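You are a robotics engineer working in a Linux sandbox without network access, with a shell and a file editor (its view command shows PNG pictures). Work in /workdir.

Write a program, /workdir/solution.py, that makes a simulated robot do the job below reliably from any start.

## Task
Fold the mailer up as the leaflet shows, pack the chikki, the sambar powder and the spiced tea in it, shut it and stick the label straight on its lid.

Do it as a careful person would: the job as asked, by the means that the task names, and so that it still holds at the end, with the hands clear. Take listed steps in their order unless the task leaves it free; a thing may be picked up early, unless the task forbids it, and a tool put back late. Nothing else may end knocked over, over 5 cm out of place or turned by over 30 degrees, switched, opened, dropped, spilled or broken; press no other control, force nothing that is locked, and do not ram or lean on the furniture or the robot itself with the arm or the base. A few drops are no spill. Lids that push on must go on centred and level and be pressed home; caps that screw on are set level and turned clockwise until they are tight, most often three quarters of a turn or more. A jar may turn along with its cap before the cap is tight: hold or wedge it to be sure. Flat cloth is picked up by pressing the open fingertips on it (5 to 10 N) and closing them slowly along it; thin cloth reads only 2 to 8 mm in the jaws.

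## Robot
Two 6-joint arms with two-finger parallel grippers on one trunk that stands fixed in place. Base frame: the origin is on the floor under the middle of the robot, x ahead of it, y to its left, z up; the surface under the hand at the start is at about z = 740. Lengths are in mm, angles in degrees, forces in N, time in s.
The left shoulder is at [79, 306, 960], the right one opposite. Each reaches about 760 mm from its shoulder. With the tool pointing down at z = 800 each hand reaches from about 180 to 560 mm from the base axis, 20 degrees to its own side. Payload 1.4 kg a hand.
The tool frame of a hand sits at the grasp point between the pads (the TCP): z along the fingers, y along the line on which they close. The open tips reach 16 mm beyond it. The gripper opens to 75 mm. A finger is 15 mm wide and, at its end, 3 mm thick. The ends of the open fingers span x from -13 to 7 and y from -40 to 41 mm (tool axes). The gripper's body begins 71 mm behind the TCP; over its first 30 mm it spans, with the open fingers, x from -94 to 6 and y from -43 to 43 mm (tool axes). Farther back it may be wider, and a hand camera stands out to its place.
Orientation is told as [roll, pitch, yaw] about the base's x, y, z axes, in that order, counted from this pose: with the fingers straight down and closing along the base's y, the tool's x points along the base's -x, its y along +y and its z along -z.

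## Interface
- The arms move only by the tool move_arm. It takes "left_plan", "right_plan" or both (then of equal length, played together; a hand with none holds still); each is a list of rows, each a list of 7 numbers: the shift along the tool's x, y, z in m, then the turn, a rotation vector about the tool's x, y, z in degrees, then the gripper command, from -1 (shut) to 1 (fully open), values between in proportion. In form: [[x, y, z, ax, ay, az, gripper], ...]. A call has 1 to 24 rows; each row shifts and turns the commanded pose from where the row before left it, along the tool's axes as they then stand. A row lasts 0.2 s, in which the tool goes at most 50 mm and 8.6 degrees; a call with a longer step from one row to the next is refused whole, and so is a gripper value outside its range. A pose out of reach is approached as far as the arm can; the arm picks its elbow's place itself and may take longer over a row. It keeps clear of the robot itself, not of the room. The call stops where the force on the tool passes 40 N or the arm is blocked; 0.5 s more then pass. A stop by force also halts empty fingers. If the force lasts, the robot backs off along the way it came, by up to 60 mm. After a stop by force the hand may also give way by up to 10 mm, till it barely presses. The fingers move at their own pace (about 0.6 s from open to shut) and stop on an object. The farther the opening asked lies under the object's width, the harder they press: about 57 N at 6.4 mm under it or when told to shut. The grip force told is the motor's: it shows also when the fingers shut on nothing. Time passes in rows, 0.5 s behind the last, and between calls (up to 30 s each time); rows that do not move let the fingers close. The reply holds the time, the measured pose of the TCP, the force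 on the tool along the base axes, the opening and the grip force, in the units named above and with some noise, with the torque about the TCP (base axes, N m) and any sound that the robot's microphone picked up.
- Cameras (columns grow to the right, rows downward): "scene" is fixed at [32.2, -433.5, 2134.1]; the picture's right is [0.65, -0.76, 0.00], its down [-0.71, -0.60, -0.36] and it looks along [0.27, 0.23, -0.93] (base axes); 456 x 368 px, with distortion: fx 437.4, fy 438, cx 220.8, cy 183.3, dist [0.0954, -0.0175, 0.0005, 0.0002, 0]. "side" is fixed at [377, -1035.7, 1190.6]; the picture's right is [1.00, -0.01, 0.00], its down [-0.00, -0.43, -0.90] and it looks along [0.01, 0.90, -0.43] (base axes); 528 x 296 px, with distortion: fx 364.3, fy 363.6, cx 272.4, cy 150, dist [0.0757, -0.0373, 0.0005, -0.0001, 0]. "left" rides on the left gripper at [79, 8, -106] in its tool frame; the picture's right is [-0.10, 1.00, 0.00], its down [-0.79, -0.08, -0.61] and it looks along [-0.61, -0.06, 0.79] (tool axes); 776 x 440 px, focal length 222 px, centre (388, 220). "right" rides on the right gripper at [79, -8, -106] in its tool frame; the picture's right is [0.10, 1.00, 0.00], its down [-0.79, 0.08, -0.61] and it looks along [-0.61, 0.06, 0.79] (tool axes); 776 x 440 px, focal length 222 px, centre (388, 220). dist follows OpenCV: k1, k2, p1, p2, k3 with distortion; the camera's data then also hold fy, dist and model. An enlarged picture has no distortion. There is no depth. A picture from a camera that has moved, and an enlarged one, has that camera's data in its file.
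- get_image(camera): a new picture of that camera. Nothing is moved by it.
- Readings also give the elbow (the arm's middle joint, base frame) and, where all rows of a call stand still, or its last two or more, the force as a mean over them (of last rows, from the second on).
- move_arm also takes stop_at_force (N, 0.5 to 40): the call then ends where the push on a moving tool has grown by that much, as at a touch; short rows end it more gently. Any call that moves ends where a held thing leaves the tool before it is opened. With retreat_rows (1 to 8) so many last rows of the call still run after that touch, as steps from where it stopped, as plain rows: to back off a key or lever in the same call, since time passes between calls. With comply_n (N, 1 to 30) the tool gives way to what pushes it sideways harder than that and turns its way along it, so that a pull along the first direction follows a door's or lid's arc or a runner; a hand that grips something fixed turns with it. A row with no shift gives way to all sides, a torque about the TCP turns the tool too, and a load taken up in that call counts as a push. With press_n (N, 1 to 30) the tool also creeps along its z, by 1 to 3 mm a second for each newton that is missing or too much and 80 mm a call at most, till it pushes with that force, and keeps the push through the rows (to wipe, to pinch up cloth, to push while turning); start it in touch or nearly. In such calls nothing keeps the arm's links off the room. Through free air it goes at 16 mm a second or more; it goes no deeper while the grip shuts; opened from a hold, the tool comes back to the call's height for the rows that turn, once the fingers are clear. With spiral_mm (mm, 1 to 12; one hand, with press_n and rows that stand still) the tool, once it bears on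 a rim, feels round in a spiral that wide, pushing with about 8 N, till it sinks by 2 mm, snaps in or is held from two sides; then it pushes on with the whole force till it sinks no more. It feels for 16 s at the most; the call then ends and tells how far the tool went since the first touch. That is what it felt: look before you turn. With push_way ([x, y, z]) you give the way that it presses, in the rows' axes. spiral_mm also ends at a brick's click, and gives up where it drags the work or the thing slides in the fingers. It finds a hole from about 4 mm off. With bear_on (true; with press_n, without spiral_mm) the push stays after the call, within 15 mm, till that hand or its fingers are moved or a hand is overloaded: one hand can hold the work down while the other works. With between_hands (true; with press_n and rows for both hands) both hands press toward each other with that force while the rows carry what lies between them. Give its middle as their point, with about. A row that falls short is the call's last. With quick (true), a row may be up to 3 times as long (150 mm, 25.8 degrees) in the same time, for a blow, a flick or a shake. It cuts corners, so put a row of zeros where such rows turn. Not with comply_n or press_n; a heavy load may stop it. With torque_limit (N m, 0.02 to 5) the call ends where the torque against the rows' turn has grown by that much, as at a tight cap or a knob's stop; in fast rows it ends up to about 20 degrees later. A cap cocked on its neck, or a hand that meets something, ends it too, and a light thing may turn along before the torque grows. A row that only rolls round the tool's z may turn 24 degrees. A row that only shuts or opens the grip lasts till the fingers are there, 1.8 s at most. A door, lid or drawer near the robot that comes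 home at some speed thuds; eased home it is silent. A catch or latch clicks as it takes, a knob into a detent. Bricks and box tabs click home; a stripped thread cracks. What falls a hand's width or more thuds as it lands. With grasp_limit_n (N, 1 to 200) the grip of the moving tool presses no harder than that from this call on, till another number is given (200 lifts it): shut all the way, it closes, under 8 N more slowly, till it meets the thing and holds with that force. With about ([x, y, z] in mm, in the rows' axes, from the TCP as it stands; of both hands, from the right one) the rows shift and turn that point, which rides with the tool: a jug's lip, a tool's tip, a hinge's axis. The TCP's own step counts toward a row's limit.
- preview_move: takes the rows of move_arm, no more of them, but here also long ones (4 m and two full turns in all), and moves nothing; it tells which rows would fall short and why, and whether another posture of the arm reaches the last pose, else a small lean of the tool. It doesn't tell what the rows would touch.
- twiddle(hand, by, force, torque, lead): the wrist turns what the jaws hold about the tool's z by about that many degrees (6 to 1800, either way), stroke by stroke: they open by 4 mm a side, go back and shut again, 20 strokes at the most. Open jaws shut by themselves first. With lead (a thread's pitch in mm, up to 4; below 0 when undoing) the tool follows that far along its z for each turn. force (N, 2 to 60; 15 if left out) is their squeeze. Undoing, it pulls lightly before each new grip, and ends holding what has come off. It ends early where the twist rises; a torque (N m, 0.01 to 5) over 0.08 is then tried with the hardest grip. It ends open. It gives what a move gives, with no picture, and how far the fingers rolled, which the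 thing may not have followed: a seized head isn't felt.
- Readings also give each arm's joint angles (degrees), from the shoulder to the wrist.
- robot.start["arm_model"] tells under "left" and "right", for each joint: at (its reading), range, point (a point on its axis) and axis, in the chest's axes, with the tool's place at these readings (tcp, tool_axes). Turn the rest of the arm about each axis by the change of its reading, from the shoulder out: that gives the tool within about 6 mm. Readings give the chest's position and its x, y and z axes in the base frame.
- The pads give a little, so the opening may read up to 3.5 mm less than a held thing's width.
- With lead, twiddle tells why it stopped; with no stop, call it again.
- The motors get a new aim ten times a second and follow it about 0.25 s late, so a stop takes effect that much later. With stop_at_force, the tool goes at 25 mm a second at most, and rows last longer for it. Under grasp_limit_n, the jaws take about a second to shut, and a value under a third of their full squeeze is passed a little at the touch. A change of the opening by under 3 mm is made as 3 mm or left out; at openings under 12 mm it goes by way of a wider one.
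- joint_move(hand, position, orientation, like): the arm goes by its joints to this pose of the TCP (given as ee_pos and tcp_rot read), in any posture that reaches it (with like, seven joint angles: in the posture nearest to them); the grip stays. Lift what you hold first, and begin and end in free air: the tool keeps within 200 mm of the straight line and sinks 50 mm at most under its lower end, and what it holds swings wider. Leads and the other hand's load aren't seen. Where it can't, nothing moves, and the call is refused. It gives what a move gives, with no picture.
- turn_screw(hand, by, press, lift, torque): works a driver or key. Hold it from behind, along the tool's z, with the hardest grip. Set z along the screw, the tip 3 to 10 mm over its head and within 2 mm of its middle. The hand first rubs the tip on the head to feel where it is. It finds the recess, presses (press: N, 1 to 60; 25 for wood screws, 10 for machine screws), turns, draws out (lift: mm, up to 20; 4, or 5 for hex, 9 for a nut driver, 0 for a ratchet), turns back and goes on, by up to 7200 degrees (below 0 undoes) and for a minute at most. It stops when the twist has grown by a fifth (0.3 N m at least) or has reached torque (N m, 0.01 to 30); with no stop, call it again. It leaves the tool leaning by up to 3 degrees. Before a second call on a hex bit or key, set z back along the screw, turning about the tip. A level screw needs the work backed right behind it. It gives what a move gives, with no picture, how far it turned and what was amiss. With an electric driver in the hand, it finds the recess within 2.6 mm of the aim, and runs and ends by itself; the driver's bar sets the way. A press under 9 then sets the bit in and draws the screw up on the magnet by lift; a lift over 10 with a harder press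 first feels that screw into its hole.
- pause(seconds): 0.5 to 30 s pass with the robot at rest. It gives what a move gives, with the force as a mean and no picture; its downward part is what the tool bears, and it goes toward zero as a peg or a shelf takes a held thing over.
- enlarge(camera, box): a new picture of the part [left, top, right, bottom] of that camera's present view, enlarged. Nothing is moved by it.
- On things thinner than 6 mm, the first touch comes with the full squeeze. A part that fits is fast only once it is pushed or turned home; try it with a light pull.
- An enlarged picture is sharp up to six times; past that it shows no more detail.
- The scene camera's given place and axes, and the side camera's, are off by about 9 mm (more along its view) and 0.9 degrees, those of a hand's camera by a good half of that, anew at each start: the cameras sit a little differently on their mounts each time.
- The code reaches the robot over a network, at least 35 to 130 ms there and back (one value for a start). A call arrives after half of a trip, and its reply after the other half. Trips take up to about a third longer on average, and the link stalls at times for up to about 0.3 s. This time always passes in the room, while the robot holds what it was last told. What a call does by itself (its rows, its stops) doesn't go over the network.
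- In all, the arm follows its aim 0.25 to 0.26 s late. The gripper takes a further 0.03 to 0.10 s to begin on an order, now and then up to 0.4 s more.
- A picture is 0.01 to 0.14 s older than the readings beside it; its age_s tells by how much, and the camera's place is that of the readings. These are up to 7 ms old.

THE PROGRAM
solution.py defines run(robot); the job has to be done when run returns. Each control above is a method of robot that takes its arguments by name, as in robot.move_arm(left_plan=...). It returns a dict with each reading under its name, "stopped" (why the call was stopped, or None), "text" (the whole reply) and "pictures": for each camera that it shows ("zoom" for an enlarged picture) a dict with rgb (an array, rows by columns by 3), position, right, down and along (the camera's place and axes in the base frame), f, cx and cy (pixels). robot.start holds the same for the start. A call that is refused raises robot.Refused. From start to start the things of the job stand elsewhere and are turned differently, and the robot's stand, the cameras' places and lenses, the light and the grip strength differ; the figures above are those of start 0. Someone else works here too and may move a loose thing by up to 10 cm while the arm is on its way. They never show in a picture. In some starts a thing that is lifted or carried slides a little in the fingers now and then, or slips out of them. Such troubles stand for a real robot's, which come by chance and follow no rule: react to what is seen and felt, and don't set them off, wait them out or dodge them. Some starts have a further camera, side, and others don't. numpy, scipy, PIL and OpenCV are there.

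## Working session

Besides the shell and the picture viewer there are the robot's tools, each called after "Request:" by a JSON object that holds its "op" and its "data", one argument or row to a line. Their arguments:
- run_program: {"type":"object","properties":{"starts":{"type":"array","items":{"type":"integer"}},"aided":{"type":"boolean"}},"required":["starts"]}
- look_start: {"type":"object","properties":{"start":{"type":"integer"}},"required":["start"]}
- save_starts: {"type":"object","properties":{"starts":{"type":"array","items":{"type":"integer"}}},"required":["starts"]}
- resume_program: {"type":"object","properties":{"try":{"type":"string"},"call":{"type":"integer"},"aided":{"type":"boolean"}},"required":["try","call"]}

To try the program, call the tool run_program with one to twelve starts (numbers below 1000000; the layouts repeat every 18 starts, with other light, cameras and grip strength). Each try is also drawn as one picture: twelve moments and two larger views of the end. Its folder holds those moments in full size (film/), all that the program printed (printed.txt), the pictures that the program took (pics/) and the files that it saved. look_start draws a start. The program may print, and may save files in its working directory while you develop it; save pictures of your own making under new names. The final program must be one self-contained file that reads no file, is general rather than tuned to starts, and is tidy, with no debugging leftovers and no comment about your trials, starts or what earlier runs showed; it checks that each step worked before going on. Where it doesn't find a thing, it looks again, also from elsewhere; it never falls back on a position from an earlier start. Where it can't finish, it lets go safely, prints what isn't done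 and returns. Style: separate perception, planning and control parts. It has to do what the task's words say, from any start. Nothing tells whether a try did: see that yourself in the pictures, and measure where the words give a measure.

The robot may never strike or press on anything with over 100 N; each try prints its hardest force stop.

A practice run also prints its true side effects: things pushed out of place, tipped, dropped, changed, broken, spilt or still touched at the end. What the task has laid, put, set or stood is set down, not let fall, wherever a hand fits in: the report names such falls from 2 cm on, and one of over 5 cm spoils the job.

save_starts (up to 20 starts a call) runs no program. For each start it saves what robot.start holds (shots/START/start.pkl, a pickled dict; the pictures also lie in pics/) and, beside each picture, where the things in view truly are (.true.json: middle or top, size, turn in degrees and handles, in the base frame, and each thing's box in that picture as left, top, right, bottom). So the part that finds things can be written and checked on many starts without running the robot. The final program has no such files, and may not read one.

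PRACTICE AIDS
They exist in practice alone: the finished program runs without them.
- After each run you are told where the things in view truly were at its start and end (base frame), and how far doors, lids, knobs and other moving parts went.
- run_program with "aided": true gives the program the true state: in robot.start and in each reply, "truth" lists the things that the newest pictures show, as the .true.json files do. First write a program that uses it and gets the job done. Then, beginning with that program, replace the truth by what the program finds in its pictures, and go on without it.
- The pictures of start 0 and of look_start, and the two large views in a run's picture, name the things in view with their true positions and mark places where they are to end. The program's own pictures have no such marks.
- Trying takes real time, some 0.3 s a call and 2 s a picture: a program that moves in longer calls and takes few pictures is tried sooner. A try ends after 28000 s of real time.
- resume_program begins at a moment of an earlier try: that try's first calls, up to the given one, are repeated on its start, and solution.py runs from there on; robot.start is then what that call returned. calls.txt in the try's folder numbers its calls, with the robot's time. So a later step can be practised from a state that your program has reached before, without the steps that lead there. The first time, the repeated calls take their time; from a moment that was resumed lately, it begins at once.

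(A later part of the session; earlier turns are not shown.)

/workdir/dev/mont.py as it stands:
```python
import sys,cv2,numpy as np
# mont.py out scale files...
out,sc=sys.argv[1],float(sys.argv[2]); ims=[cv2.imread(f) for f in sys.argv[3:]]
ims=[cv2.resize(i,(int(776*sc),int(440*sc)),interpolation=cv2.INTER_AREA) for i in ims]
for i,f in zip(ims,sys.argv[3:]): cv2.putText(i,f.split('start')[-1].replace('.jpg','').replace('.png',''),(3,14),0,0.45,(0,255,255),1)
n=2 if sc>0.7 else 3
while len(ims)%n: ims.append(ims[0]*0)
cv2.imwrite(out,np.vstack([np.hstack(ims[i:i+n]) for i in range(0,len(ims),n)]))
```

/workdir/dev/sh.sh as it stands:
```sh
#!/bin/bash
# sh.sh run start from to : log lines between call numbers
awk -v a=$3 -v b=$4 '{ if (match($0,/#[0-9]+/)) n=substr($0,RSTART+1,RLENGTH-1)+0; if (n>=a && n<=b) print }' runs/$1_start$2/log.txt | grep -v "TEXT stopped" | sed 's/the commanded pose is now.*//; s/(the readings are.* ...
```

View /tmp/m.png

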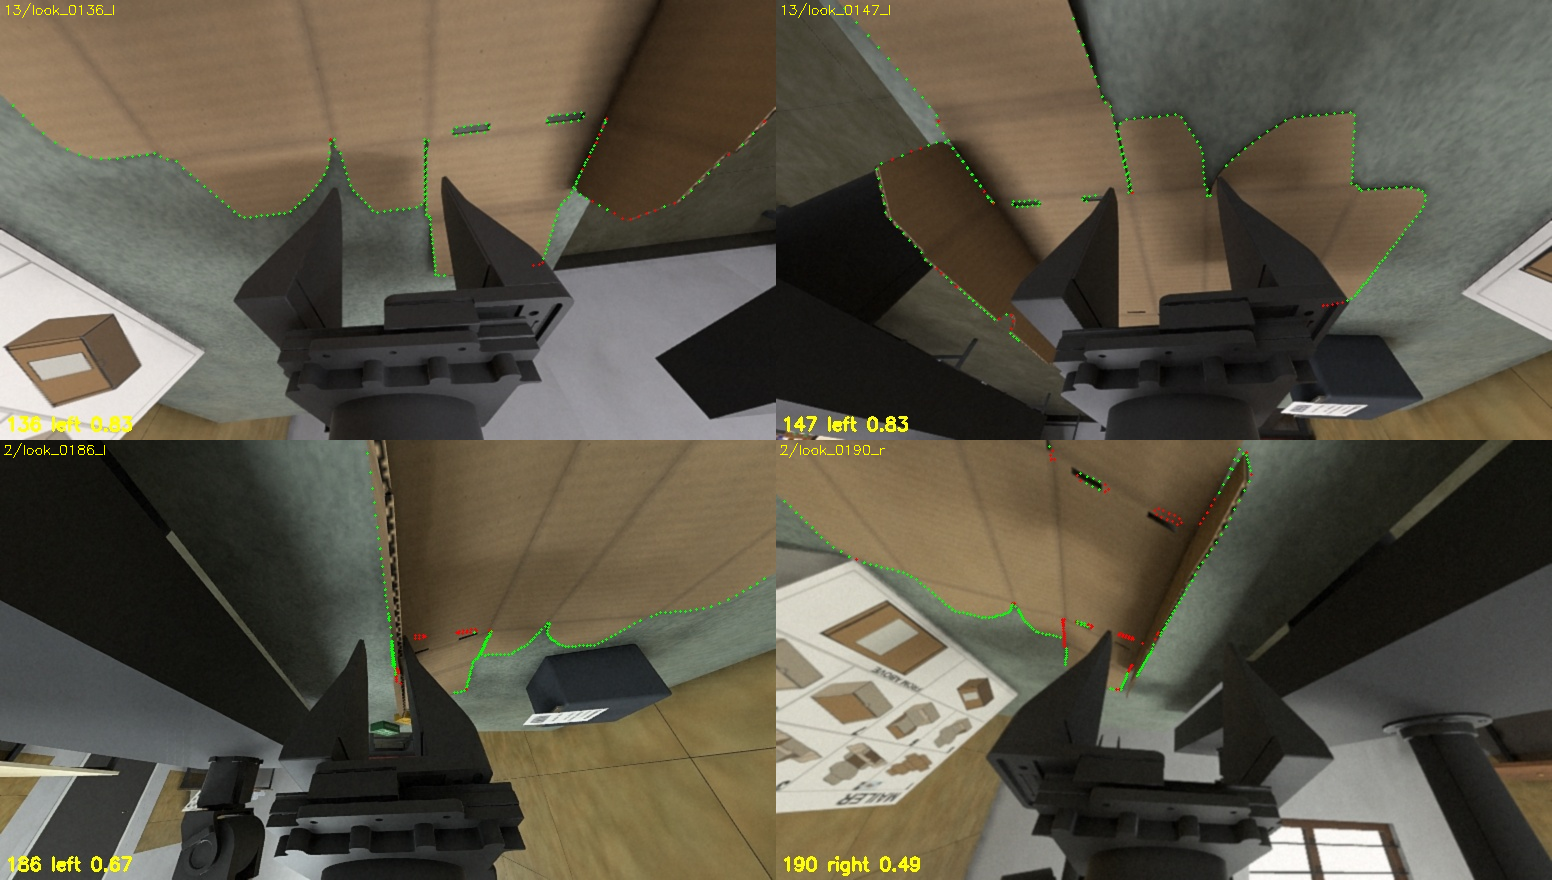

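```bash
cd /workdir; for s in 0 1 2 3 4 7 8 9 13 15 16; do echo "-- $s"; awk '/start_panel L back/{on=1;next} /^==/{on=0} on' runs/086_start$s/log.txt | grep 'choose\|75.6\|72.6\|back=[3-9][0-9] ' | sed 's/  */ /g; s/trim \[[^]]*\]//; s/go L \[[^]]*\]//' | tr '\n' ' ' | cut -c1-330; echo; done; cat parts/60_things.py parts/46_layout.py
```

```text
-- 0
 choose Lever L 1.19 -1   #135  e [ 1.3 -2.3 -5.2]  F [-3.6 -7.3 19.8] g64.5 t-=0  #136  e [ 2.7 -1.2 -4.4]  F [-0.8 0.1 17.5] g58.0  

-- 1
 choose Lever L 1.06 -1   #115  e [ 2.7 2.3 -4.8]  F [ 2.3 0.6 18.4] g64.0   #116  e [ 1.9 1.8 -4.7]  F [ 2.5 2.4 17.9] g55.8  

-- 2

-- 3
 choose Lever L 1.30 -1   #116  e [ 1. 1.5 -1.1]  F [ 1.4 -1.1 20.5] g64.7   #117  e [ 1.6 1.6 -0.8]  F [ 0.8 1. 15.2] g56.6  

-- 4
 choose Lever L 1.30 -1   #114  e [ 0.2 -1.3 -3.1]  F [ 1.8 3.5 17.3] g66.0   #115  e [-0.9 0.2 -3.1]  F [ 0.8 1.9 18.5] g59.6   #116  e [-3.1 -4.5 -4.6]  F [ 1.1 7. 14.2] g55.7 back=41 be-=12 

-- 7
 choose Lever L 1.30 -1   #158  e [-2.1 -2. -1.7]  F [-0.4 -3.5 20.1] g64.2   #159  e [-1.4 -0.2 -1.8]  F [ 0.3 2. 17.5] g59.7   #160  e [-6.6 -4.6 -1.9]  F [ 1. 5.5 18.6] g55.9 back=42 be-=13 

-- 8
 choose Lever L 1.30 -1   #118  e [-0.6 -0.1 -3. ]  F [ 0.1 -2.3 19.7] g65.8   #119  e [ 0.4 -0.2 -2.5]  F [-0. -0.5 16.7] g57.7  

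-- 9
 choose Lever L 1.30 1   #268  e [-2.8 -1.1 -0.6]  F [-0.9 -1.8 22.3] g65.7   #269  e [-2.6 -0.5 -0.5]  F [-1.4 1.9 17.7] g57.4  

-- 13
 choose Lever L 0.86 1   #138  e [-1.5 1.2 0.9]  F [-0.9 -5.8 19.9] g64.8   #139  e [-0.4 6.3 -0.6]  F [-1.2 4.3 18.3] g44.8   choose Lever L 0.87 -1   #149  e [-0.6 0.6 0.4]  F [-0.4 -6.2 19.2] g64.3   #150  e [-1. 3.1 -0.9]  F [ 3.2 4.1 17. ] g47.0   choose Lever L 0.79 1   #160  e [-1.7 0.9 1.3]  F [-1.3 -5.2 21.9] g65.9   #1

-- 15
 choose Lever L 1.30 -1   #160  e [-0.8 -1.4 -1.9]  F [-1.9 -5. 20.7] g65.3   #161  e [ 1.3 -0. -2.4]  F [-1. -1.2 18. ] g54.8 t-=0  choose Lever L 1.30 -1   #170  e [ 1.4 -2.3 -1.5]  F [-0. -2.7 18.9] g64.4   #171  e [ 3.1 -0.5 -1.8]  F [-1.3 -0.4 17.6] g52.8   choose Lever L 1.30 -1   #180  e [ 1. -1.9 -0.8]  F [-0.1 -2. 20.1]

-- 16



# ============================================================================
# Control: finding things, moving cartons, and bringing the mailer to its place
# ============================================================================

def survey(crew):
    """Finds the mailer and the other things, from further views as long as one is missing."""
    scene, shots, missing = crew.scene, [], ["mailer"]
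    for view in VIEWS:
        new = crew.overview(*view)
        if "mailer" in missing and not scene.seek_mailer(new, np.r_[-180:180:4], 350):
            continue
        for shot in new if shots else ():
            scene.fit(shot)
        shots += new
        missing = scene.find_things(shots, CARTONS) if len(shots) > 2 else ["things"]
        if not missing:
            break
    require(not missing, "not found: " + ", ".join(missing))
    for hand in crew.hands:
        calibrate(crew, hand)
    scene.find_things(shots, CARTONS)
    scene.surveyed = True


def calibrate(crew, hand):
    """Looks at the blank from several postures, from which the arm's own errors come out."""
    foot, shots = hand.linkage.foot * (1, 1, 0), []
    toward = crew.frame[:3, 3] * (1, 1, 0) - foot
    spot = foot + unit(toward) * min(np.linalg.norm(toward), 420) + EZ * crew.frame[2, 3]
    for height, pitch, lean, turn in ((55, 0, 0, 0), (80, 0, -25, -90), (80, -25, 15, -30)):
        rotation = (rot(EZ * (heading(toward) + 45 * hand.sign)) @ rot(EY * pitch) @ rot(EX * lean * hand.sign)
                    @ rot(EZ * turn * hand.sign))
        crew.swing(hand, crew.local(Aim(spot + EZ * height, rotation @ FINGERS_DOWN, 75)))
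        crew.scene.look(hand)
        shots.append(crew.scene.shot)
    crew.scene.learn_fingertips(hand, shots)
    crew.park(hand)


def seek_carton(crew, name):
    """Finds a carton that has been dropped or moved."""
    for view in VIEWS:
        if crew.scene.find_carton([shot.colours() for shot in crew.overview(*view)], name, tumbled=True):
            return
    raise Unfinished(f"finding the {name}")


def pick_up(crew, name, targets):
    """targets: a function that gives, for a hand, the poses in the mailer's frame where it may set the carton down."""
    scene = crew.scene
    for _ in range(3):
        block = scene.cartons[name]
        ways = [Carry(hand, crew.angles, block.size, crew.local(block.frame), targets(hand)) for hand in crew.hands]
        ease, carry = best_of(ways, crew.frame, scene.blocks(but=name))
        require(ease > -0.5, "no hand reaches it")
        hand = carry.hand
        crew.release(crew.other(hand))
        crew.make_way(crew.other(hand), carry.sweep(crew.frame))
        crew.swing(hand, carry.take(carry.source, 55).but(gap=75))
        scene.look(hand)
        if not scene.sharpen_carton(name):
            seek_carton(crew, name)
        elif remoteness(block.frame, scene.cartons[name].frame) < 40:
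            break
    else:
        raise Trouble("it keeps moving")
    source = crew.local(scene.cartons[name].frame)
    crew.go(hand, carry.take(source, 28), gain=0.8)
    crew.go(hand, carry.take(source), gain=0.5, step=15)
    del scene.cartons[name]
    crew.grip(hand, carry.take(source).but(gap=0), block.size[1] - 8, rows=6, grasp_limit_n=28)
    hand.load, crew.carry = carry.load(), carry
    crew.go(hand, *[carry.take(source, up).but(gap=0) for up in (10, 60)])


def set_down(crew, in_box):
    carry, hand = crew.carry, crew.carry.hand
    crew.swing(hand, carry.put(0, 95 if in_box else 55))
    if in_box:
        crew.look(hand)
        crew.go(hand, carry.put(0, 70), gain=0.8)
    require(hand.gap > carry.size[1] - 8, "it has slipped out")
    crew.go(hand, carry.put(0, 28), gain=0.8, step=20)
    crew.go(hand, carry.put(0), step=8, may_stop=True)
    hand.load, free = None, crew.here(hand).but(gap=hand.gap + 6)
    crew.go(hand, *[free] * 4, free.backed(18), step=8, may_stop=True)
    crew.go(hand, free.backed(30), free.but(gap=free.gap - 10).backed(60), free.backed(100), grasp_limit_n=200)


def move_carton(crew, name, targets, in_box=False):
    """Carries a carton to a target, from wherever it is now, and sees where it has come to lie."""
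    scene = crew.scene
    try:
        if crew.carry is None:
            if name not in scene.cartons:
                return seek_carton(crew, name)
            pick_up(crew, name, targets)
        hand, target = crew.carry.hand, crew.carry.variant[4]
        set_down(crew, in_box)
    finally:
        if crew.carry and (crew.carry.hand.load is None or crew.carry.hand.gap < crew.carry.size[1] - 8):
            crew.carry.hand.load = crew.carry = None
    scene.expect({}, 0)
    scene.look(hand)
    if not scene.find_carton([scene.shot.colours()], name, (crew.frame @ target)[:3, 3]):
        seek_carton(crew, name)


def clear_ground(crew, frames, balls):
    """Moves aside the cartons that lie where the mailer is to go, or the arms."""
    scene, ground = crew.scene, crew.scene.ground
    free = needed_ground(ground, frames, crew.angles, np.concatenate([balls, crew.needed]))
    for name in [name for name in CARTONS if name not in {*scene.packed, *crew.immovable}]:
        def clear():
            block = scene.cartons.get(name)
            return block and free[tuple(ground.cell(apply(block.frame, CORNERS * block.size)).T)].min() > 0

        def spots(hand):
            return [crew.local(spot) for spot in spare_spots(ground, free, hand, scene.blocks(but=name))]

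        crew.ensure(f"moving the {name} aside", clear, lambda: move_carton(crew, name, spots), 4,
                    lambda: crew.carry is None)
        if not clear():
            crew.immovable.add(name)


def shove(crew, nudges):
    """Both hands push the flat blank along by its notches."""
    move = nudges[0].move
    for nudge_ in nudges:
        crew.swing(nudge_.hand, nudge_.aim(0, 16, 50))
    before = crew.frame.copy()
    for hand in crew.hands:
        crew.look(hand)
    require(remoteness(before, crew.frame) < 25, "the mailer has moved")
    for each in nudges:
        crew.go(each.hand, each.aim(0, 16, 10), gain=0.8)
    crew.together({each.hand: [each.aim(0, 16), each.aim(0, 16).pressing(3)] for each in nudges}, step=10)
    parts, ways = np.linspace(0, 1, 2 + int(remoteness(np.eye(4), move) / 10)), {}
    for each in nudges:
        aims = [each.aim(0, 16)] + [each.aim(part) for part in parts]
        ahead = [unit(b.place - a.place + 1e-6) for a, b in zip(aims, aims[1:])]
        ways[each.hand] = [aim.but(push=1.5 * way - 3 * EZ) for aim, way in zip(aims, ahead + ahead[-1:])]
    try:
        crew.together(ways)
        crew.together({each.hand: [each.aim(1, 0, 2), each.aim(1, 4, 12), each.aim(1, 4, 70)] for each in nudges})
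    finally:
        crew.scene.place_mailer(crew.frame @ move, 12, 4)
    for hand in crew.hands:
        crew.look(hand)


def drag(crew, grip, goal):
    """One hand pulls the mailer along by a wall."""
    hand = grip.hand
    crew.engage(grip)
    crew.take_hold(grip, 1)
    aim, move = crew.here(hand).pressing(1), crew.local(goal)
    for parts in (np.linspace(0, 1, 6)[1:], [1]):
        crew.go(hand, *[aim.into(blend(np.eye(4), move, part)) for part in parts], step=15, gain=vec(0.8, 0.8, 0))
    crew.scene.place_mailer(goal, 6, 2)
    crew.release(hand)
    crew.look(hand)


def bring_nearer(crew):
    """Gets the mailer nearer to its place, in the way that its present shape allows."""
    scene, goal = crew.scene, crew.place
    way = [blend(crew.frame, goal, part) for part in np.linspace(0, 1, 6)]
    if crew.angles["front"] < 60:
        nudges = plan_shove(crew.hands, crew.frame, goal, scene.ground, scene.fixed())
        require(nudges, "there is no way to shove it")
        way += [crew.frame @ blend(np.eye(4), nudges[0].move, part) for part in (0.5, 1)]
        before = crew.frame.copy()
        clear_ground(crew, way, np.concatenate([each.sweep(crew.frame) for each in nudges]))
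        require(remoteness(before, crew.frame) < 25, "the mailer has moved")
        shove(crew, nudges)
    else:
        grips = [WallGrip(hand, crew.angles) for hand in crew.hands if rolled(crew.angles, -hand.sign)]
        grips = grips or [Straddle(hand, crew.angles) for hand in crew.hands]
        grip = max(grips, key=lambda each: min(each.choose(frame, scene.fixed()) for frame in (goal, crew.frame)))
        clear_ground(crew, way, grip.sweep(crew.frame))
        drag(crew, grip, goal)


def move_for(crew, steps, bearable):
    """Brings the mailer to where some steps have room, and clears the cartons out of their way."""
    scene = crew.scene
    crew.place = choose_place(steps, crew.frame.copy(), crew.angles, scene.ground, scene.fixed(), crew.depth, bearable)
    sweeps = [best_of(each, crew.place, scene.fixed())[1].sweep(crew.place) for each in steps]
    crew.needed = np.concatenate(sweeps + [crew.needed] * (len(steps) == 1))
    crew.ensure("bringing the mailer within reach", lambda: remoteness(crew.frame, crew.place) < 22,
                lambda: bring_nearer(crew), 4, lambda: True)
    clear_ground(crew, [crew.frame], crew.needed)


def make_room(crew, *manoeuvres):
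    """Of manoeuvres with the same end, the one with most room, once the mailer lies where there is enough."""
    move_for(crew, [manoeuvres], 0.45)
    return best_of(manoeuvres, crew.frame, crew.scene.blocks())[1]


# ============================================================================
# Planning: where on the table the work is done, and how things get there
# ============================================================================

FLAT = dict.fromkeys(NAMES, 0.0)
STARTED = {**FLAT, "front": 13, ("inner", 1): 14, ("inner", -1): 14}
FRONT_UP = {**STARTED, "front": 84, "back": 16, "lid": -16}
BACK_UP = {**FRONT_UP, "back": 78, "lid": -27}
EARS_IN = {**BACK_UP, **dict.fromkeys(ears(1) + ears(-1), 80)}
WALLS_UP = {**EARS_IN, **dict.fromkeys(walls(1) + walls(-1) + ["back"], 90)}
LID_UP = {**WALLS_UP, "lid": 3}
WINGS_IN = {**LID_UP, ("wing", 1): 90, ("wing", -1): 90}


def foresee_walls(left, right):
    """The steps that fold the walls, each as the manoeuvres that can do it, with the mailer as it will then be."""
    found = [PushOver(right, STARTED), Straddle(right, FRONT_UP), Lever(right, FLAT, "front"), Lever(left, FLAT, "back")]
    for hand in (left, right):
        side = -hand.sign
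        found += [Scoop(hand, EARS_IN), Lever(hand, FLAT, ("inner", side))]
        found += [Roll(hand, {**EARS_IN, **strip_shape(side, 52, 16, 14)})]
        found += [EarFold(hand, BACK_UP, name) for name in ears(side)]
    return [[LiftBack(left, FRONT_UP), LiftBack(right, FRONT_UP)]] + [[each] for each in found]


def foresee_lid(left, right, angles):
    """Likewise the steps that close the lid, from these angles on."""
    found = [Shut(right, {**WINGS_IN, "flap": 66}), LidFold(right, WINGS_IN, "flap")]
    for hand in (left, right):
        wing = "wing", -hand.sign
        found += [WingRoll(hand, {**LID_UP, wing: 62}), LidFold(hand, LID_UP, wing)]
    return [[LidRaise(left, dict(angles)), LidRaise(right, dict(angles))]] + [[each] for each in found]


def rim_points(frame, angles):
    """Points along the edges of the mailer's panels."""
    frames = (frame @ all_placed(angles))[BLANK.panel[::4]]
    return np.einsum("nij,nj->ni", frames[:, :3, :3], BLANK.points[::4]) + frames[:, :3, 3]


def elbow_room(frame, angles, blocks):
    """How far the mailer is from the nearest block."""
    points = rim_points(frame, angles) + EZ * 5
    return min(block.distance(points).min() for block in blocks)


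def remoteness(a, b):
    """About how far the mailer's parts go between two poses."""
    change = difference(a, b)
    return np.hypot(np.linalg.norm(change[:2]), 2.6 * change[5])


def choose_place(steps, frame, angles, ground, blocks, depth, bearable):
    """The pose at which these steps have most room; the present one if that is worse by no more than is bearable.

    depth: how far behind the table's edge the middle of the base is to lie.
    """
    def hardship(candidate, limit=np.inf):
        total = (max(depth - ground.inside(apply(candidate, [(-98, 0, 0), (98, 0, 0)])).min(), 0) / 25) ** 2
        total += (max(25 - elbow_room(candidate, angles, blocks), 0) / 25) ** 2 + remoteness(frame, candidate) / 1500
        for manoeuvres in steps:
            if total < limit:
                total += max(1 - best_of(manoeuvres, candidate, blocks)[0], 0) ** 2
        return total

    def placed_at(place):
        return pose((*place[:2], frame[2, 3]), rot(EZ * place[2]))

    best, least = vec(*frame[:2, 3], heading(frame[:, 0])), hardship(frame)
    present = least
    if present < bearable:
        return frame
    for place in itertools.product((350, 400), (20, -40, 90, 160), (-90,)):
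        total = hardship(placed_at(place), least)
        if total < least:
            best, least = vec(*place), total
    for size in (30, 30, 15, 15):
        for way in np.vstack([np.diag((1, 1, 0.3)), -np.diag((1, 1, 0.3))]):
            total = hardship(placed_at(best + way * size), least)
            if total < least:
                best, least = best + way * size, total
    return frame if present < least + bearable else placed_at(best)


# Corners in the flat blank's outline: where a fingertip sits in each, and the ways it can push there
NOTCHES = [(vec(s * 156, e * 65.5, 0), np.array([(-s, 0, 0), (0, -e, 0)])) for s in SIDES for e in SIDES]
NOTCHES += [(vec(s * 88.5, 236.5, 0), np.array([(-s, 0, 0), (-0.33 * s, -0.94, 0)])) for s in SIDES]
NOTCHES += [(vec(s * 112, 126, 0), np.array([(-0.57 * s, 0.82, 0), (-0.08 * s, -1, 0)])) for s in SIDES]
NOTCHES += [(vec(0, -116, 0), np.array([(0.7, 0.7, 0), (-0.7, 0.7, 0)]))]


class Nudge(Manoeuvre):
    """A fingertip in a notch of the flat blank, which it pushes along through a move."""

    touched, working = ["table"] + NAMES, 14

    def __init__(self, hand, notch, move):
        super().__init__(hand, FLAT)
        (self.spot, self.ways), self.move = notch, move

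    def variants(self):
        return STANCES

    def cost(self):
        return 1.5 * (1 + self.variant[2, 2])

    def place(self, part, back=0):
        return apply(blend(np.eye(4), self.move, part), self.spot - unit(self.ways.sum(0)) * back)

    def aim(self, part, back=0, up=0):
        return touch(self.place(part, back) + EZ * up, self.variant)

    def stages(self):
        return [(Aim(place + EZ * 4, self.variant, 0, (0, 0, 14)), {}) for place in self.places]

    def tabulate(self):
        self.places = [self.place(0, 16), self.place(0.5), self.place(1)]
        return super().tabulate()


def can_push(notches, move):
    """Whether fingertips in these notches can overcome the blank's friction all through a move."""
    def wrenches(points, forces):
        return np.c_[forces[:, :2], np.cross(points, forces)[:, 2] / 150]

    pushes = np.vstack([wrenches(spot, ways @ rot(EZ * slip)) for spot, ways in notches for slip in (-6, 6)])
    change = difference(np.eye(4), move)
    for part in (0, 1):
        sliding = change[:3] @ rot(change[3:] * part) + np.cross(np.radians(change[3:]), BLANK.inside)
        forces, missing = nnls(pushes.T, wrenches(BLANK.inside, units(sliding)).mean(0))
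        if missing > 0.02 or forces.sum() > 2.5:
            return False
    return True


def plan_shove(hands, frame, goal, ground, blocks):
    """The two hands' parts in the shove that gets the flat blank nearest to a goal; None if there is none."""
    shifts = [(0, 0, 0)] + [vec(cosd(way), sind(way), 0) * far for far in (25, 55) for way in range(0, 360, 45)]
    ends = [shifted(blend(frame, goal, part), shift) for part in (1, 0.75, 0.55, 0.4, 0.25) for shift in shifts]
    wanted = min(elbow_room(frame, FLAT, blocks) - 1, elbow_room(goal, FLAT, blocks) - 1, 10)
    for end in sorted(ends, key=lambda each: remoteness(each, goal)):
        move, way = inverse(frame) @ end, [blend(frame, end, part) for part in (0, 0.25, 0.5, 0.75, 1)]
        if (abs(heading(move[:, 0])) > 62 or remoteness(end, goal) > 0.9 * remoteness(frame, goal)
                or min(elbow_room(each, FLAT, blocks) for each in way) < wanted):
            continue
        usable = [index for index, (spot, _) in enumerate(NOTCHES)
                  if min(ground.inside(apply(each, spot)) for each in way) > 25]
        pairs = [pair for pair in itertools.permutations(usable, 2) if can_push([NOTCHES[i] for i in pair], move)]
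        nudges = {(hand, i): Nudge(hand, NOTCHES[i], move) for pair in pairs for hand, i in zip(hands, pair)}
        eases = {key: nudge.choose(frame, blocks) - nudge.cost() for key, nudge in nudges.items()}
        for pair in sorted(pairs, key=lambda pair: -min(eases[key] for key in zip(hands, pair)))[:4]:
            one, other = (nudges[key] for key in zip(hands, pair))
            if min(one.choose(frame, blocks), other.choose(frame, blocks, one.sweep(frame))) > 0.45:
                return one, other
    return None


def needed_ground(ground, frames, angles, balls):
    """How far each cell of the table is from what the mailer and the arms need of it near the top."""
    taken = np.zeros(ground.bare.shape, np.uint8)
    low = balls[..., 2] - RADII < ground.level + 38
    spots = [(centre, radius + 10) for centre, radius in zip(balls[low], np.broadcast_to(RADII, low.shape)[low])]
    for frame in frames:
        points = np.vstack([rim_points(frame, angles), apply(frame, BLANK.inside[::3])])
        spots += [(point, 16) for point in points]
    for centre, radius in spots:
        cv2.circle(taken, ground.cell(centre)[::-1].tolist(), int(radius / ground.CELL + 0.5), 1, -1)
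    return cv2.distanceTransform(1 - taken, cv2.DIST_L2, 5) * ground.CELL


def spare_spots(ground, free, hand, blocks):
    """Poses for a carton on bare table that isn't needed, where this hand reaches it well."""
    reach = ground.points - hand.linkage.foot * (1, 1, 0)
    room = np.min([free - 12, ground.bare - 12, *(block.distance(ground.points + EZ * 5) - 30 for block in blocks)], 0)
    comfort = (np.abs(np.linalg.norm(reach[..., :2], axis=-1) - 340) + 0.3 * np.abs(reach[..., 1])
               + 20 * np.maximum(50 - room, 0) + 5 * np.maximum(260 - ground.points[..., 0], 0))
    spots = []
    for _ in range(3):
        cell = np.unravel_index(comfort.argmin(), comfort.shape)
        spots += [pose(ground.points[cell] + EZ, rot(EZ * (heading(reach[cell]) + turn))) for turn in (0, 180)]
        comfort[np.linalg.norm(ground.points - ground.points[cell], axis=-1) < 40] = np.inf
    return spots
```

```bash
cd /workdir; dev/sh.sh 086 15 156 188 | cut -c1-170; W=170 dev/sh.sh 086 5 40 140 | grep -v "look\|park" | head -90
```

```text
 #158 look L True q0.84/244 d [-1.5 0.7 0.4] E(369 -11 -87) T(356 -13 -89 t0) 
 #159 go L [-112. 61. 13.] e [0.5 -1.8 -1.7] trim [-0.3 1.2 0.] F [0.5 1.1 1.5] g65.7 
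 #160 go L [-112. 75.6 2.2] e [-0.8 -1.4 -1.9] trim [-0.3 1.2 0.] F [-1.9 -5. 20.7] g65.3 
 #161 go L [-112. 72.6 2.4] e [1.3 -0. -2.4] trim [-0.3 1.2 0.] F [-1. -1.2 18.] g54.8 t-=0
 #161 grip 54.8
 #162 go L [-112. 61. 3.] e [0.1 -9.3 -7.6] trim [0. 0. 0.] F [-0.9 4.5 16.6] g44.2 
 #164 go L [-112. 61. 3.] e [0.5 0.6 -0.9] trim [0. 0. 0.] F [-1.6 -1.4 5.9] g53.8 
 #165 go L [-112. 61. 63.] e [-0.2 -0.2 0.6] trim [0. 0. 0.] F [-2.6 -3.7 0.8] g53.8 
 #166 look L True q0.78/271 d [2. 0.9 0.2] E(369 -9 -87) T(354 -13 -88 t1) base=2/0 back=1/1
 -> E(369 -9 -87) T(354 -13 -88 t1) front=81/84 fe+=-4/-4 i+=13/14 fe-=-4/-4 i-=14/14
== #166 t302 cpu45 start_panel L back
 choose Lever L 1.30 -1 
 #168 look L True q0.84/239 d [0. -0.2 0.2] E(369 -9 -87) T(354 -13 -88 t1) 
 #169 go L [-112. 61. 13.] e [-0.3 -1.6 -2.] trim [0.2 1.1 0.] F [0.7 1. 0.9] g65.0 
 #170 go L [-112. 75.6 2.2] e [1.4 -2.3 -1.5] trim [0.2 1.1 0.] F [-0. -2.7 18.9] g64.4 
 #171 go L [-112. 72.6 2.4] e [3.1 -0.5 -1.8] trim [0.2 1.1 0.] F [-1.3 -0.4 17.6] g52.8 
 #171 grip 52.8
 #172 go L [-112. 61. 3.] e [1.7 -7.7 -6.5] trim [0. 0. 0.] F [-0.2 4.2 16.4] g44.9 
 #174 go L [-112. 61. 3.] e [2.3 2.5 -0.1] trim [0. 0. 0.] F [-0.8 -1.1 5.7] g54.5 
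 #175 go L [-112. 61. 63.] e [0.7 -1.3 0.8] trim [0. 0. 0.] F [-1.8 -2.1 -0.9] g54.5 
 #176 look L True q0.80/263 d [-1.1 1.5 0.1] E(367 -10 -87) T(354 -13 -89 t1) base=2/0 back=2/1
 -> E(367 -10 -87) T(354 -13 -89 t1) front=81/84 fe+=-4/-4 i+=13/14 fe-=-4/-4 i-=15/14
== #176 t323 cpu46 start_panel L back
 choose Lever L 1.30 -1 
 #178 look L True q0.85/239 d [0.8 -1.2 0.1] E(368 -9 -87) T(354 -13 -89 t1) 
 #179 go L [-112. 61. 13.] e [-0.8 -1.3 -0.9] trim [0.6 0.9 0.] F [1.4 -0.1 1.4] g64.7 
 #180 go L [-112. 75.6 2.2] e [1. -1.9 -0.8] trim [0.6 0.9 0.] F [-0.1 -2. 20.1] g64.4 
 #181 go L [-112. 72.6 2.4] e [2.5 -0.1 -1.5] trim [0.6 0.9 0.] F [-0.7 0.2 17.4] g52.8 
 #181 grip 52.8
 #182 go L [-112. 61. 3.] e [1.1 -5.7 -1.9] trim [0. 0. 0.] F [-2.3 3.8 19.2] g52.8 back=44 be-=-4
 #184 go L [-112. 61. 3.] e [2.4 6.4 2.] trim [0. 0. 0.] F [-0.4 0.4 5.7] g62.7 back=19 o-=3 be-=0
 #185 go L [-112. 61. 63.] e [-0.1 -0.4 0.4] trim [0. 0. 0.] F [-3.4 -4.9 -0.5] g62.7 o-=0
 #186 look L True q0.78/249 d [0.5 1.6 -0.3] E(366 -9 -87) T(355 -12 -89 t19) base=20/0 back=19/19
 -> E(366 -9 -87) T(355 -12 -89 t19) base=20/0 front=82/84 back=19/19 fe+=-4/-4 i+=13/14 fe-=-3/-4 i-=16/14
== #186 t345 cpu47 fold_back
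 choose LiftBack L 0.87 (10,20,24) 
 choose Straddle R 0.78 22 
 #188 look R True q0.80/254 d [-0. 0.7 0.5] E(365 -8 -88) T(355 -12 -89 t19) 
 #40 go R [292.8 60.1 66.7] e [-1.5 1.5 1.8] trim [-0. 2.3 1.] F [0.6 -0.2 -1.7] g46.9 
 -> sambar T(371 499 751 y-101 t0) chikki T(347 -451 749 y154 t0) spiced T(345 -161 814 y143 t1)
== #40 t80 cpu21 set_down 
 #42 go R [478. 241.4 35.6] e [3.1 -2. -2.9] trim [-2.5 1.6 2.4] F [-0. -7.5 1.2] g46.9 
 #43 go R [478. 241.4 7.6] e [-0.8 0.1 0.7] trim [-2.5 1.6 2.4] F [0.3 -1.3 1.] g46.9 
 #44 go R [478. 241.4 25.6] e [-1.9 2.1 1.8] trim [-2.5 1.6 2.4] F [1.2 -5.8 0.7] g53.1 
 #45 go R [478. 241.4 107.6] e [-0.6 1.5 3.5] trim [-2.5 1.6 2.4] F [-0.7 -1.9 -1.6] g53.1 
 -> sambar T(371 499 751 y-101 t0) chikki T(347 -451 749 y154 t0) spiced T(458 -392 751 y168 t0)
 find True spiced tea (474 -384 -11) spiced T(458 -392 751 y168 t0)
== #46 t90 cpu22 shove 
 #51 go L [-167.3 76.8 10.] e [0.3 -2. -0.3] trim [-0.2 1.6 0.2] F [0.2 4.2 -1.1] g0.0 
 #52 go R [167.3 -76.8 10.] e [0.3 -2.5 0.3] trim [-0.3 2. -0.2] F [-0. -0.6 0.9] g0.0 
#54 STOP move_arm ['left_plan', 'right_plan'] stopped in row 19 (right hand): the force on the tool passed its limit at 40 N 
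!!! #54 bringing the mailer within reach: stopped in row 19 (right hand): the force on the tool passed its limit at 40 N 
 #55 go L [-214.3 59.7 92.9] e [4. 7.5 -2.8] trim [-0.2 1.6 0.2] F [-0.1 -0.6 -0.4] g0.0 
 #56 go R [112.9 -73.8 91.] e [-2.4 3.6 2.4] trim [-0.3 2. -0.2] F [-0.5 0.1 -3.2] g0.0 
 recovered E(332 32 -85) T(325 29 -86 t0) 
 plan_shove ('(350 -25 -90)', [(array([-156. , 65.5]), 't0>-180,c180'), (array([156. , -65.5]), 't0>-180,c-160')])
== #60 t114 cpu28 shove 
 #66 go L [-167.3 76.8 10.] e [6.1 2.9 -4.6] trim [-4.9 -2.3 3.7] F [-1.3 -0.1 1.9] g0.0 
 #67 go R [167.3 -76.8 10.] e [-0.3 0.3 -0.5] trim [0.2 -0.2 0.4] F [1.1 1.2 2.4] g0.0 
 -> E(316 -1 -77) T(309 -3 -78 t0) 
 plan_shove ('(350 -25 -90)', [(array([-112., 126.]), 't0>-180,c180'), (array([156. , -65.5]), 't0>-180,c180')])
== #72 t137 cpu33 shove 
 #77 go L [-127.4 130.3 10.] e [5.6 4. -1.3] trim [-4.5 -3.2 1.1] F [-0.6 0.4 2.1] g0.0 
 #78 go R [167.3 -76.8 10.] e [-1.6 -1.7 -1.4] trim [1.3 1.3 1.1] F [0.4 -0.7 1.8] g0.0 
 -> E(328 18 -83) T(319 19 -84 t0) 
 plan_shove ('(350 -25 -90)', [(array([-156. , 65.5]), 't0>-180,c180'), (array([156. , -65.5]), 't0>-180,c-160')])
== #83 t152 cpu38 shove 
 #88 go L [-167.3 76.8 10.] e [6.6 3.7 -2.9] trim [-5.2 -2.9 2.3] F [-0.1 -0.3 1.1] g0.0 
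 #89 go R [167.3 -76.8 10.] e [-0.2 0.3 -0.8] trim [0.1 -0.2 0.7] F [0.9 2.1 1.7] g0.0 
 -> E(319 -2 -79) T(310 0 -79 t0) 
== #94 t169 cpu40 start_panel R i+
 place (320 75 -90)
 plan_shove ('(320 75 -90)', [(array([-156. , 65.5]), 't0>-180,c180'), (array([156. , -65.5]), 't0>-180,c-20')])
== #94 t169 cpu44 shove 
 #100 go L [-167.3 76.8 10.] e [6.9 3.2 -4.] trim [-5.5 -2.6 3.2] F [-1.5 -1.1 1.7] g0.0 
 #101 go R [167.3 -76.8 10.] e [0.9 1.6 -2.] trim [-0.8 -1.3 1.6] F [-0.5 -1.2 0.9] g0.0 
 -> E(327 70 -90) T(318 71 -91 t0) 
 choose Lever R 0.79 1 
 #109 go R [171.1 0. 13.] e [0.9 -1.4 -1.] trim [-0.6 1. 0.] F [-0.2 -0.3 1.] g65.7 
 #110 go R [185.8 0. 2.2] e [1.7 -0.5 0.6] trim [-0.6 1. 0.] F [0.9 0.1 23.1] g65.7 
 #111 go R [182.8 0. 2.4] e [1.9 -0.5 0.6] trim [-0.6 1. 0.] F [1.6 -1.1 20.7] g56.8 
 #111 grip 56.8
 #112 go R [171.1 0. 3.] e [-3.2 -1.8 2.5] trim [0. 0. 0.] F [7.7 -2.9 18.2] g56.4 i+=39
 #114 go R [171.1 0. 3.] e [6.4 0. 4.3] trim [0. 0. 0.] F [-0.4 2.2 6.6] g66.7 t+=-3 i+=11
 #115 go R [171.1 0. 63.] e [-1.5 1.2 -0.6] trim [0. 0. 0.] F [-2.2 5.2 -0.6] g66.7 t+=-2 i+=14
 -> E(326 69 -90) T(318 69 -91 t0) i+=12/14
== #116 t213 cpu46 start_panel L i-
 choose Lever L 1.30 -1 
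 #120 go L [-171.1 0. 13.] e [0.5 -3.3 -0.2] trim [-0.4 2.3 0.] F [-0.3 -0.1 1.1] g65.7 
 #121 go L [-185.8 0. 2.2] e [-1.9 1. -0.6] trim [-0.4 2.3 0.] F [2.6 0.2 17.6] g65.3 
 #122 go L [-182.8 0. 2.4] e [-3.5 0.6 -0.9] trim [-0.4 2.3 0.] F [-0.4 0.8 17.7] g56.4 
 #122 grip 56.4
 #123 go L [-171.1 0. 3.] e [1.6 0. 0.3] trim [0. 0. 0.] F [-6.8 -1.7 17.9] g56.4 i-=39
 #125 go L [-171.1 0. 3.] e [-6.6 0.7 2.7] trim [0. 0. 0.] F [0.4 1.1 6.2] g66.7 t-=-3 i-=12
 #126 go L [-171.1 0. 63.] e [0.4 -0.2 0.2] trim [0. 0. 0.] F [0.5 1.3 -1.] g66.7 i-=13
 -> E(325 72 -90) T(318 72 -91 t0) i+=12/14 i-=13/13
== #127 t235 cpu48 start_panel R front
 choose Lever R 0.21 -1 0.4robot 0.2J4
 #130 go R [50. -62. 13.] e [-1.3 3.2 0.1] trim [0.9 -2.2 0.] F [1.1 -0.2 2.2] g66.7 
 #131 go R [50. -76.9 2.2] e [-0.2 2.2 0.7] trim [0.9 -2.2 0.] F [0.1 0.8 1.9] g66.7 
 #132 go R [50. -73.8 2.4] e [0.9 -0.9 1.5] trim [0.9 -2.2 0.] F [0.7 -1.7 0.1] g47.2 
!!! #132 starting the front wall: the fingers shut on nothing
 #133 go R [50. -77.5 77.3] e [-13.9 7.5 40.9] trim [0.9 -2.2 0.] F [1.1 -0.4 -1.1] g69.0 
 recovered E(332 73 -89) T(326 73 -90 t0) i+=13/14 i-=13/14
== #138 t255 cpu51 start_panel R front
 choose Lever R -0.01 -1 0.7robot -0.0J4
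```

```bash
cd /workdir; for s in 5 9; do grep -n "things\|place\|plan_shove\|^==\|!!!\|->" runs/086_start$s/log.txt | sed 's/array//g; s/  */ /g' | cut -c1-330 | head -$([ $s = 5 ] && echo 14 || echo 60) | grep -v "sambar T(.*chikki T(.*spiced T([^)]*)$" ; done; python3 dev/mont.py /tmp/m.png 1 runs/086_start5/film/00* runs/086_start5/film/05* runs/086_start9/film/00* runs/086_start9/film/04*
```

```text
2:== #0 t0 cpu1 survey
10:== #8 t9 cpu4 calibrate L
15: -> E(376 141 -106) T(373 136 -107 t0) 
16:== #15 t26 cpu5 calibrate R
21: -> E(376 143 -106) T(373 136 -107 t0) 
25: -> E(376 143 -106) T(373 136 -107 t0) 
26: things sambar(367 503 79) sambar T(371 499 751 y-101 t0) chikki(314 -259 4) chikki T(305 -264 749 y180 t0) spiced(352 -155 -37) spiced T(342 -162 751 y143 t0) feeder (597 -130 -63) label T(584 -145 777 y-65 t0) edge (228 0 1) leaflet (743 319 4)
27: place (350 -25 -90)
28: plan_shove ('(350 -25 -90)', [(([-156. , 65.5]), 't0>-180,c180'), (([156. , -65.5]), 't0>-180,c20')])
29:== #22 t42 cpu18 pick_up chikki 
39:== #28 t62 cpu19 set_down 
47:== #34 t71 cpu20 pick_up spiced tea 
2:== #0 t0 cpu1 survey
10:== #8 t9 cpu3 calibrate L
15: -> E(361 122 -100) T(360 124 -100 t0) 
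16:== #15 t26 cpu5 calibrate R
21: -> E(358 121 -100) T(360 124 -100 t0) 
25: -> E(358 121 -100) T(360 124 -100 t0) 
26: things sambar(587 439 1) sambar T(586 450 751 y4 t0) chikki(522 -256 94) chikki T(529 -251 749 y-88 t0) spiced(401 -241 9) spiced T(407 -238 751 y9 t0) feeder (624 -88 -125) edge (216 0 -1) leaflet (746 297 0)
27: place (350 -40 -90)
28: plan_shove ('(350 -40 -90)', [(([-156. , 65.5]), 't0>-180,c180'), (([156. , -65.5]), 't0>-180,c0')])
29:== #22 t42 cpu20 pick_up spiced tea 
39:== #28 t65 cpu21 set_down 
47:== #34 t74 cpu22 shove 
54: -> E(326 -9 -74) T(326 -2 -72 t0) 
55: plan_shove ('(350 -40 -90)', [(([-156. , 65.5]), 't0>-180,c180'), (([156. , -65.5]), 't0>-180,c180')])
56:== #46 t94 cpu27 shove 
63: -> E(320 -24 -70) T(321 -18 -69 t0) 
64: plan_shove ('(350 -40 -90)', [(([-156. , 65.5]), 't0>-180,c180'), (([156. , -65.5]), 't0>-180,c180')])
65:== #57 t114 cpu33 shove 
72: -> E(320 -22 -71) T(322 -17 -69 t0) 
73: plan_shove ('(350 -40 -90)', [(([-156. , 65.5]), 't0>-180,c180'), (([156. , -65.5]), 't0>-180,c180')])
74:== #68 t131 cpu39 shove 
81:!!! #75 bringing the mailer within reach: stopped in row 3 (right hand): the force on the tool passed its limit at 40 N (the readings are from after the stop); the commanded pose is now the measured one
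89:== #81 t154 cpu41 start_panel R i+
90: place (320 -25 -90)
91: plan_shove ('(320 -25 -90)', [(([-156. , 65.5]), 't0>-180,c180'), (([156. , -65.5]), 't0>-180,c180')])
92:== #81 t154 cpu45 shove 
99: -> E(315 -16 -77) T(316 -9 -76 t0) 
100: plan_shove ('(320 -25 -90)', [(([-156. , 65.5]), 't0>-180,c180'), (([156. , -65.5]), 't0>-180,c180')])
101:== #92 t175 cpu51 shove 
108:!!! #99 bringing the mailer within reach: stopped in row 3 (right hand): the force on the tool passed its limit at 40 N (the readings are from after the stop); the commanded pose is now the measured one
116: plan_shove ('(320 -25 -90)', [(([-156. , 65.5]), 't0>-180,c180'), (([156. , -65.5]), 't0>-180,c180')])
117:== #106 t198 cpu57 shove 
124: -> E(313 -16 -78) T(314 -8 -76 t0) 
125: plan_shove ('(320 -25 -90)', [(([-156. , 65.5]), 't0>-180,c180'), (([156. , -65.5]), 't0>-180,c180')])
126:== #118 t220 cpu63 shove 
133: -> E(313 -16 -79) T(313 -8 -77 t0) 
144: -> E(312 -19 -79) T(312 -10 -76 t0) i+=13/14
145:== #139 t258 cpu66 start_panel L i-
146: place (350 145 -76)
147: plan_shove ('(350 145 -76)', [(([-156. , 65.5]), 't0>-180,c180'), (([156. , -65.5]), 't0>-180,c-160')])
148:== #139 t258 cpu70 shove 
155: -> E(352 134 -80) T(350 141 -78 t0) i+=13/14
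166: -> E(351 135 -79) T(349 143 -78 t0) i+=13/14 i-=13/13
167:== #160 t299 cpu72 start_panel R front
168: place (350 50 -108)
169: plan_shove ('(350 50 -108)', [(([-156. , -65.5]), 't12>30,c-21'), (([156. , 65.5]), 't0>-180,c20')])
170:== #160 t299 cpu75 shove 
177: -> E(351 79 -94) T(348 91 -92 t0) i+=13/14 i-=12/14
178: plan_shove ('(350 50 -108)', [(([-156. , -65.5]), 't0>-180,c180'), (([156. , 65.5]), 't0>-180,c-160')])
179:== #172 t323 cpu79 shove 
187: -> E(358 54 -97) T(345 91 -94 t10) i+=10/14 i-=13/14
188: plan_shove ('(350 50 -108)', [(([-156. , -65.5]), 't0>-180,c180'), (([156. , 65.5]), 't0>-180,c-160')])
189:== #184 t346 cpu85 shove 
192:!!! #188 bringing the mailer within reach: the mailer has moved
198: plan_shove ('(350 50 -108)', [(([-156. , -65.5]), 't0>-180,c180'), (([156. , 65.5]), 't0>-180,c-160')])
199:== #192 t363 cpu91 shove 
206: -> E(343 74 -95) T(340 89 -92 t0) i+=13/14 i-=14/14
218: -> E(343 74 -95) T(340 89 -92 t0) front=13/14 i+=12/14 i-=15/14
```

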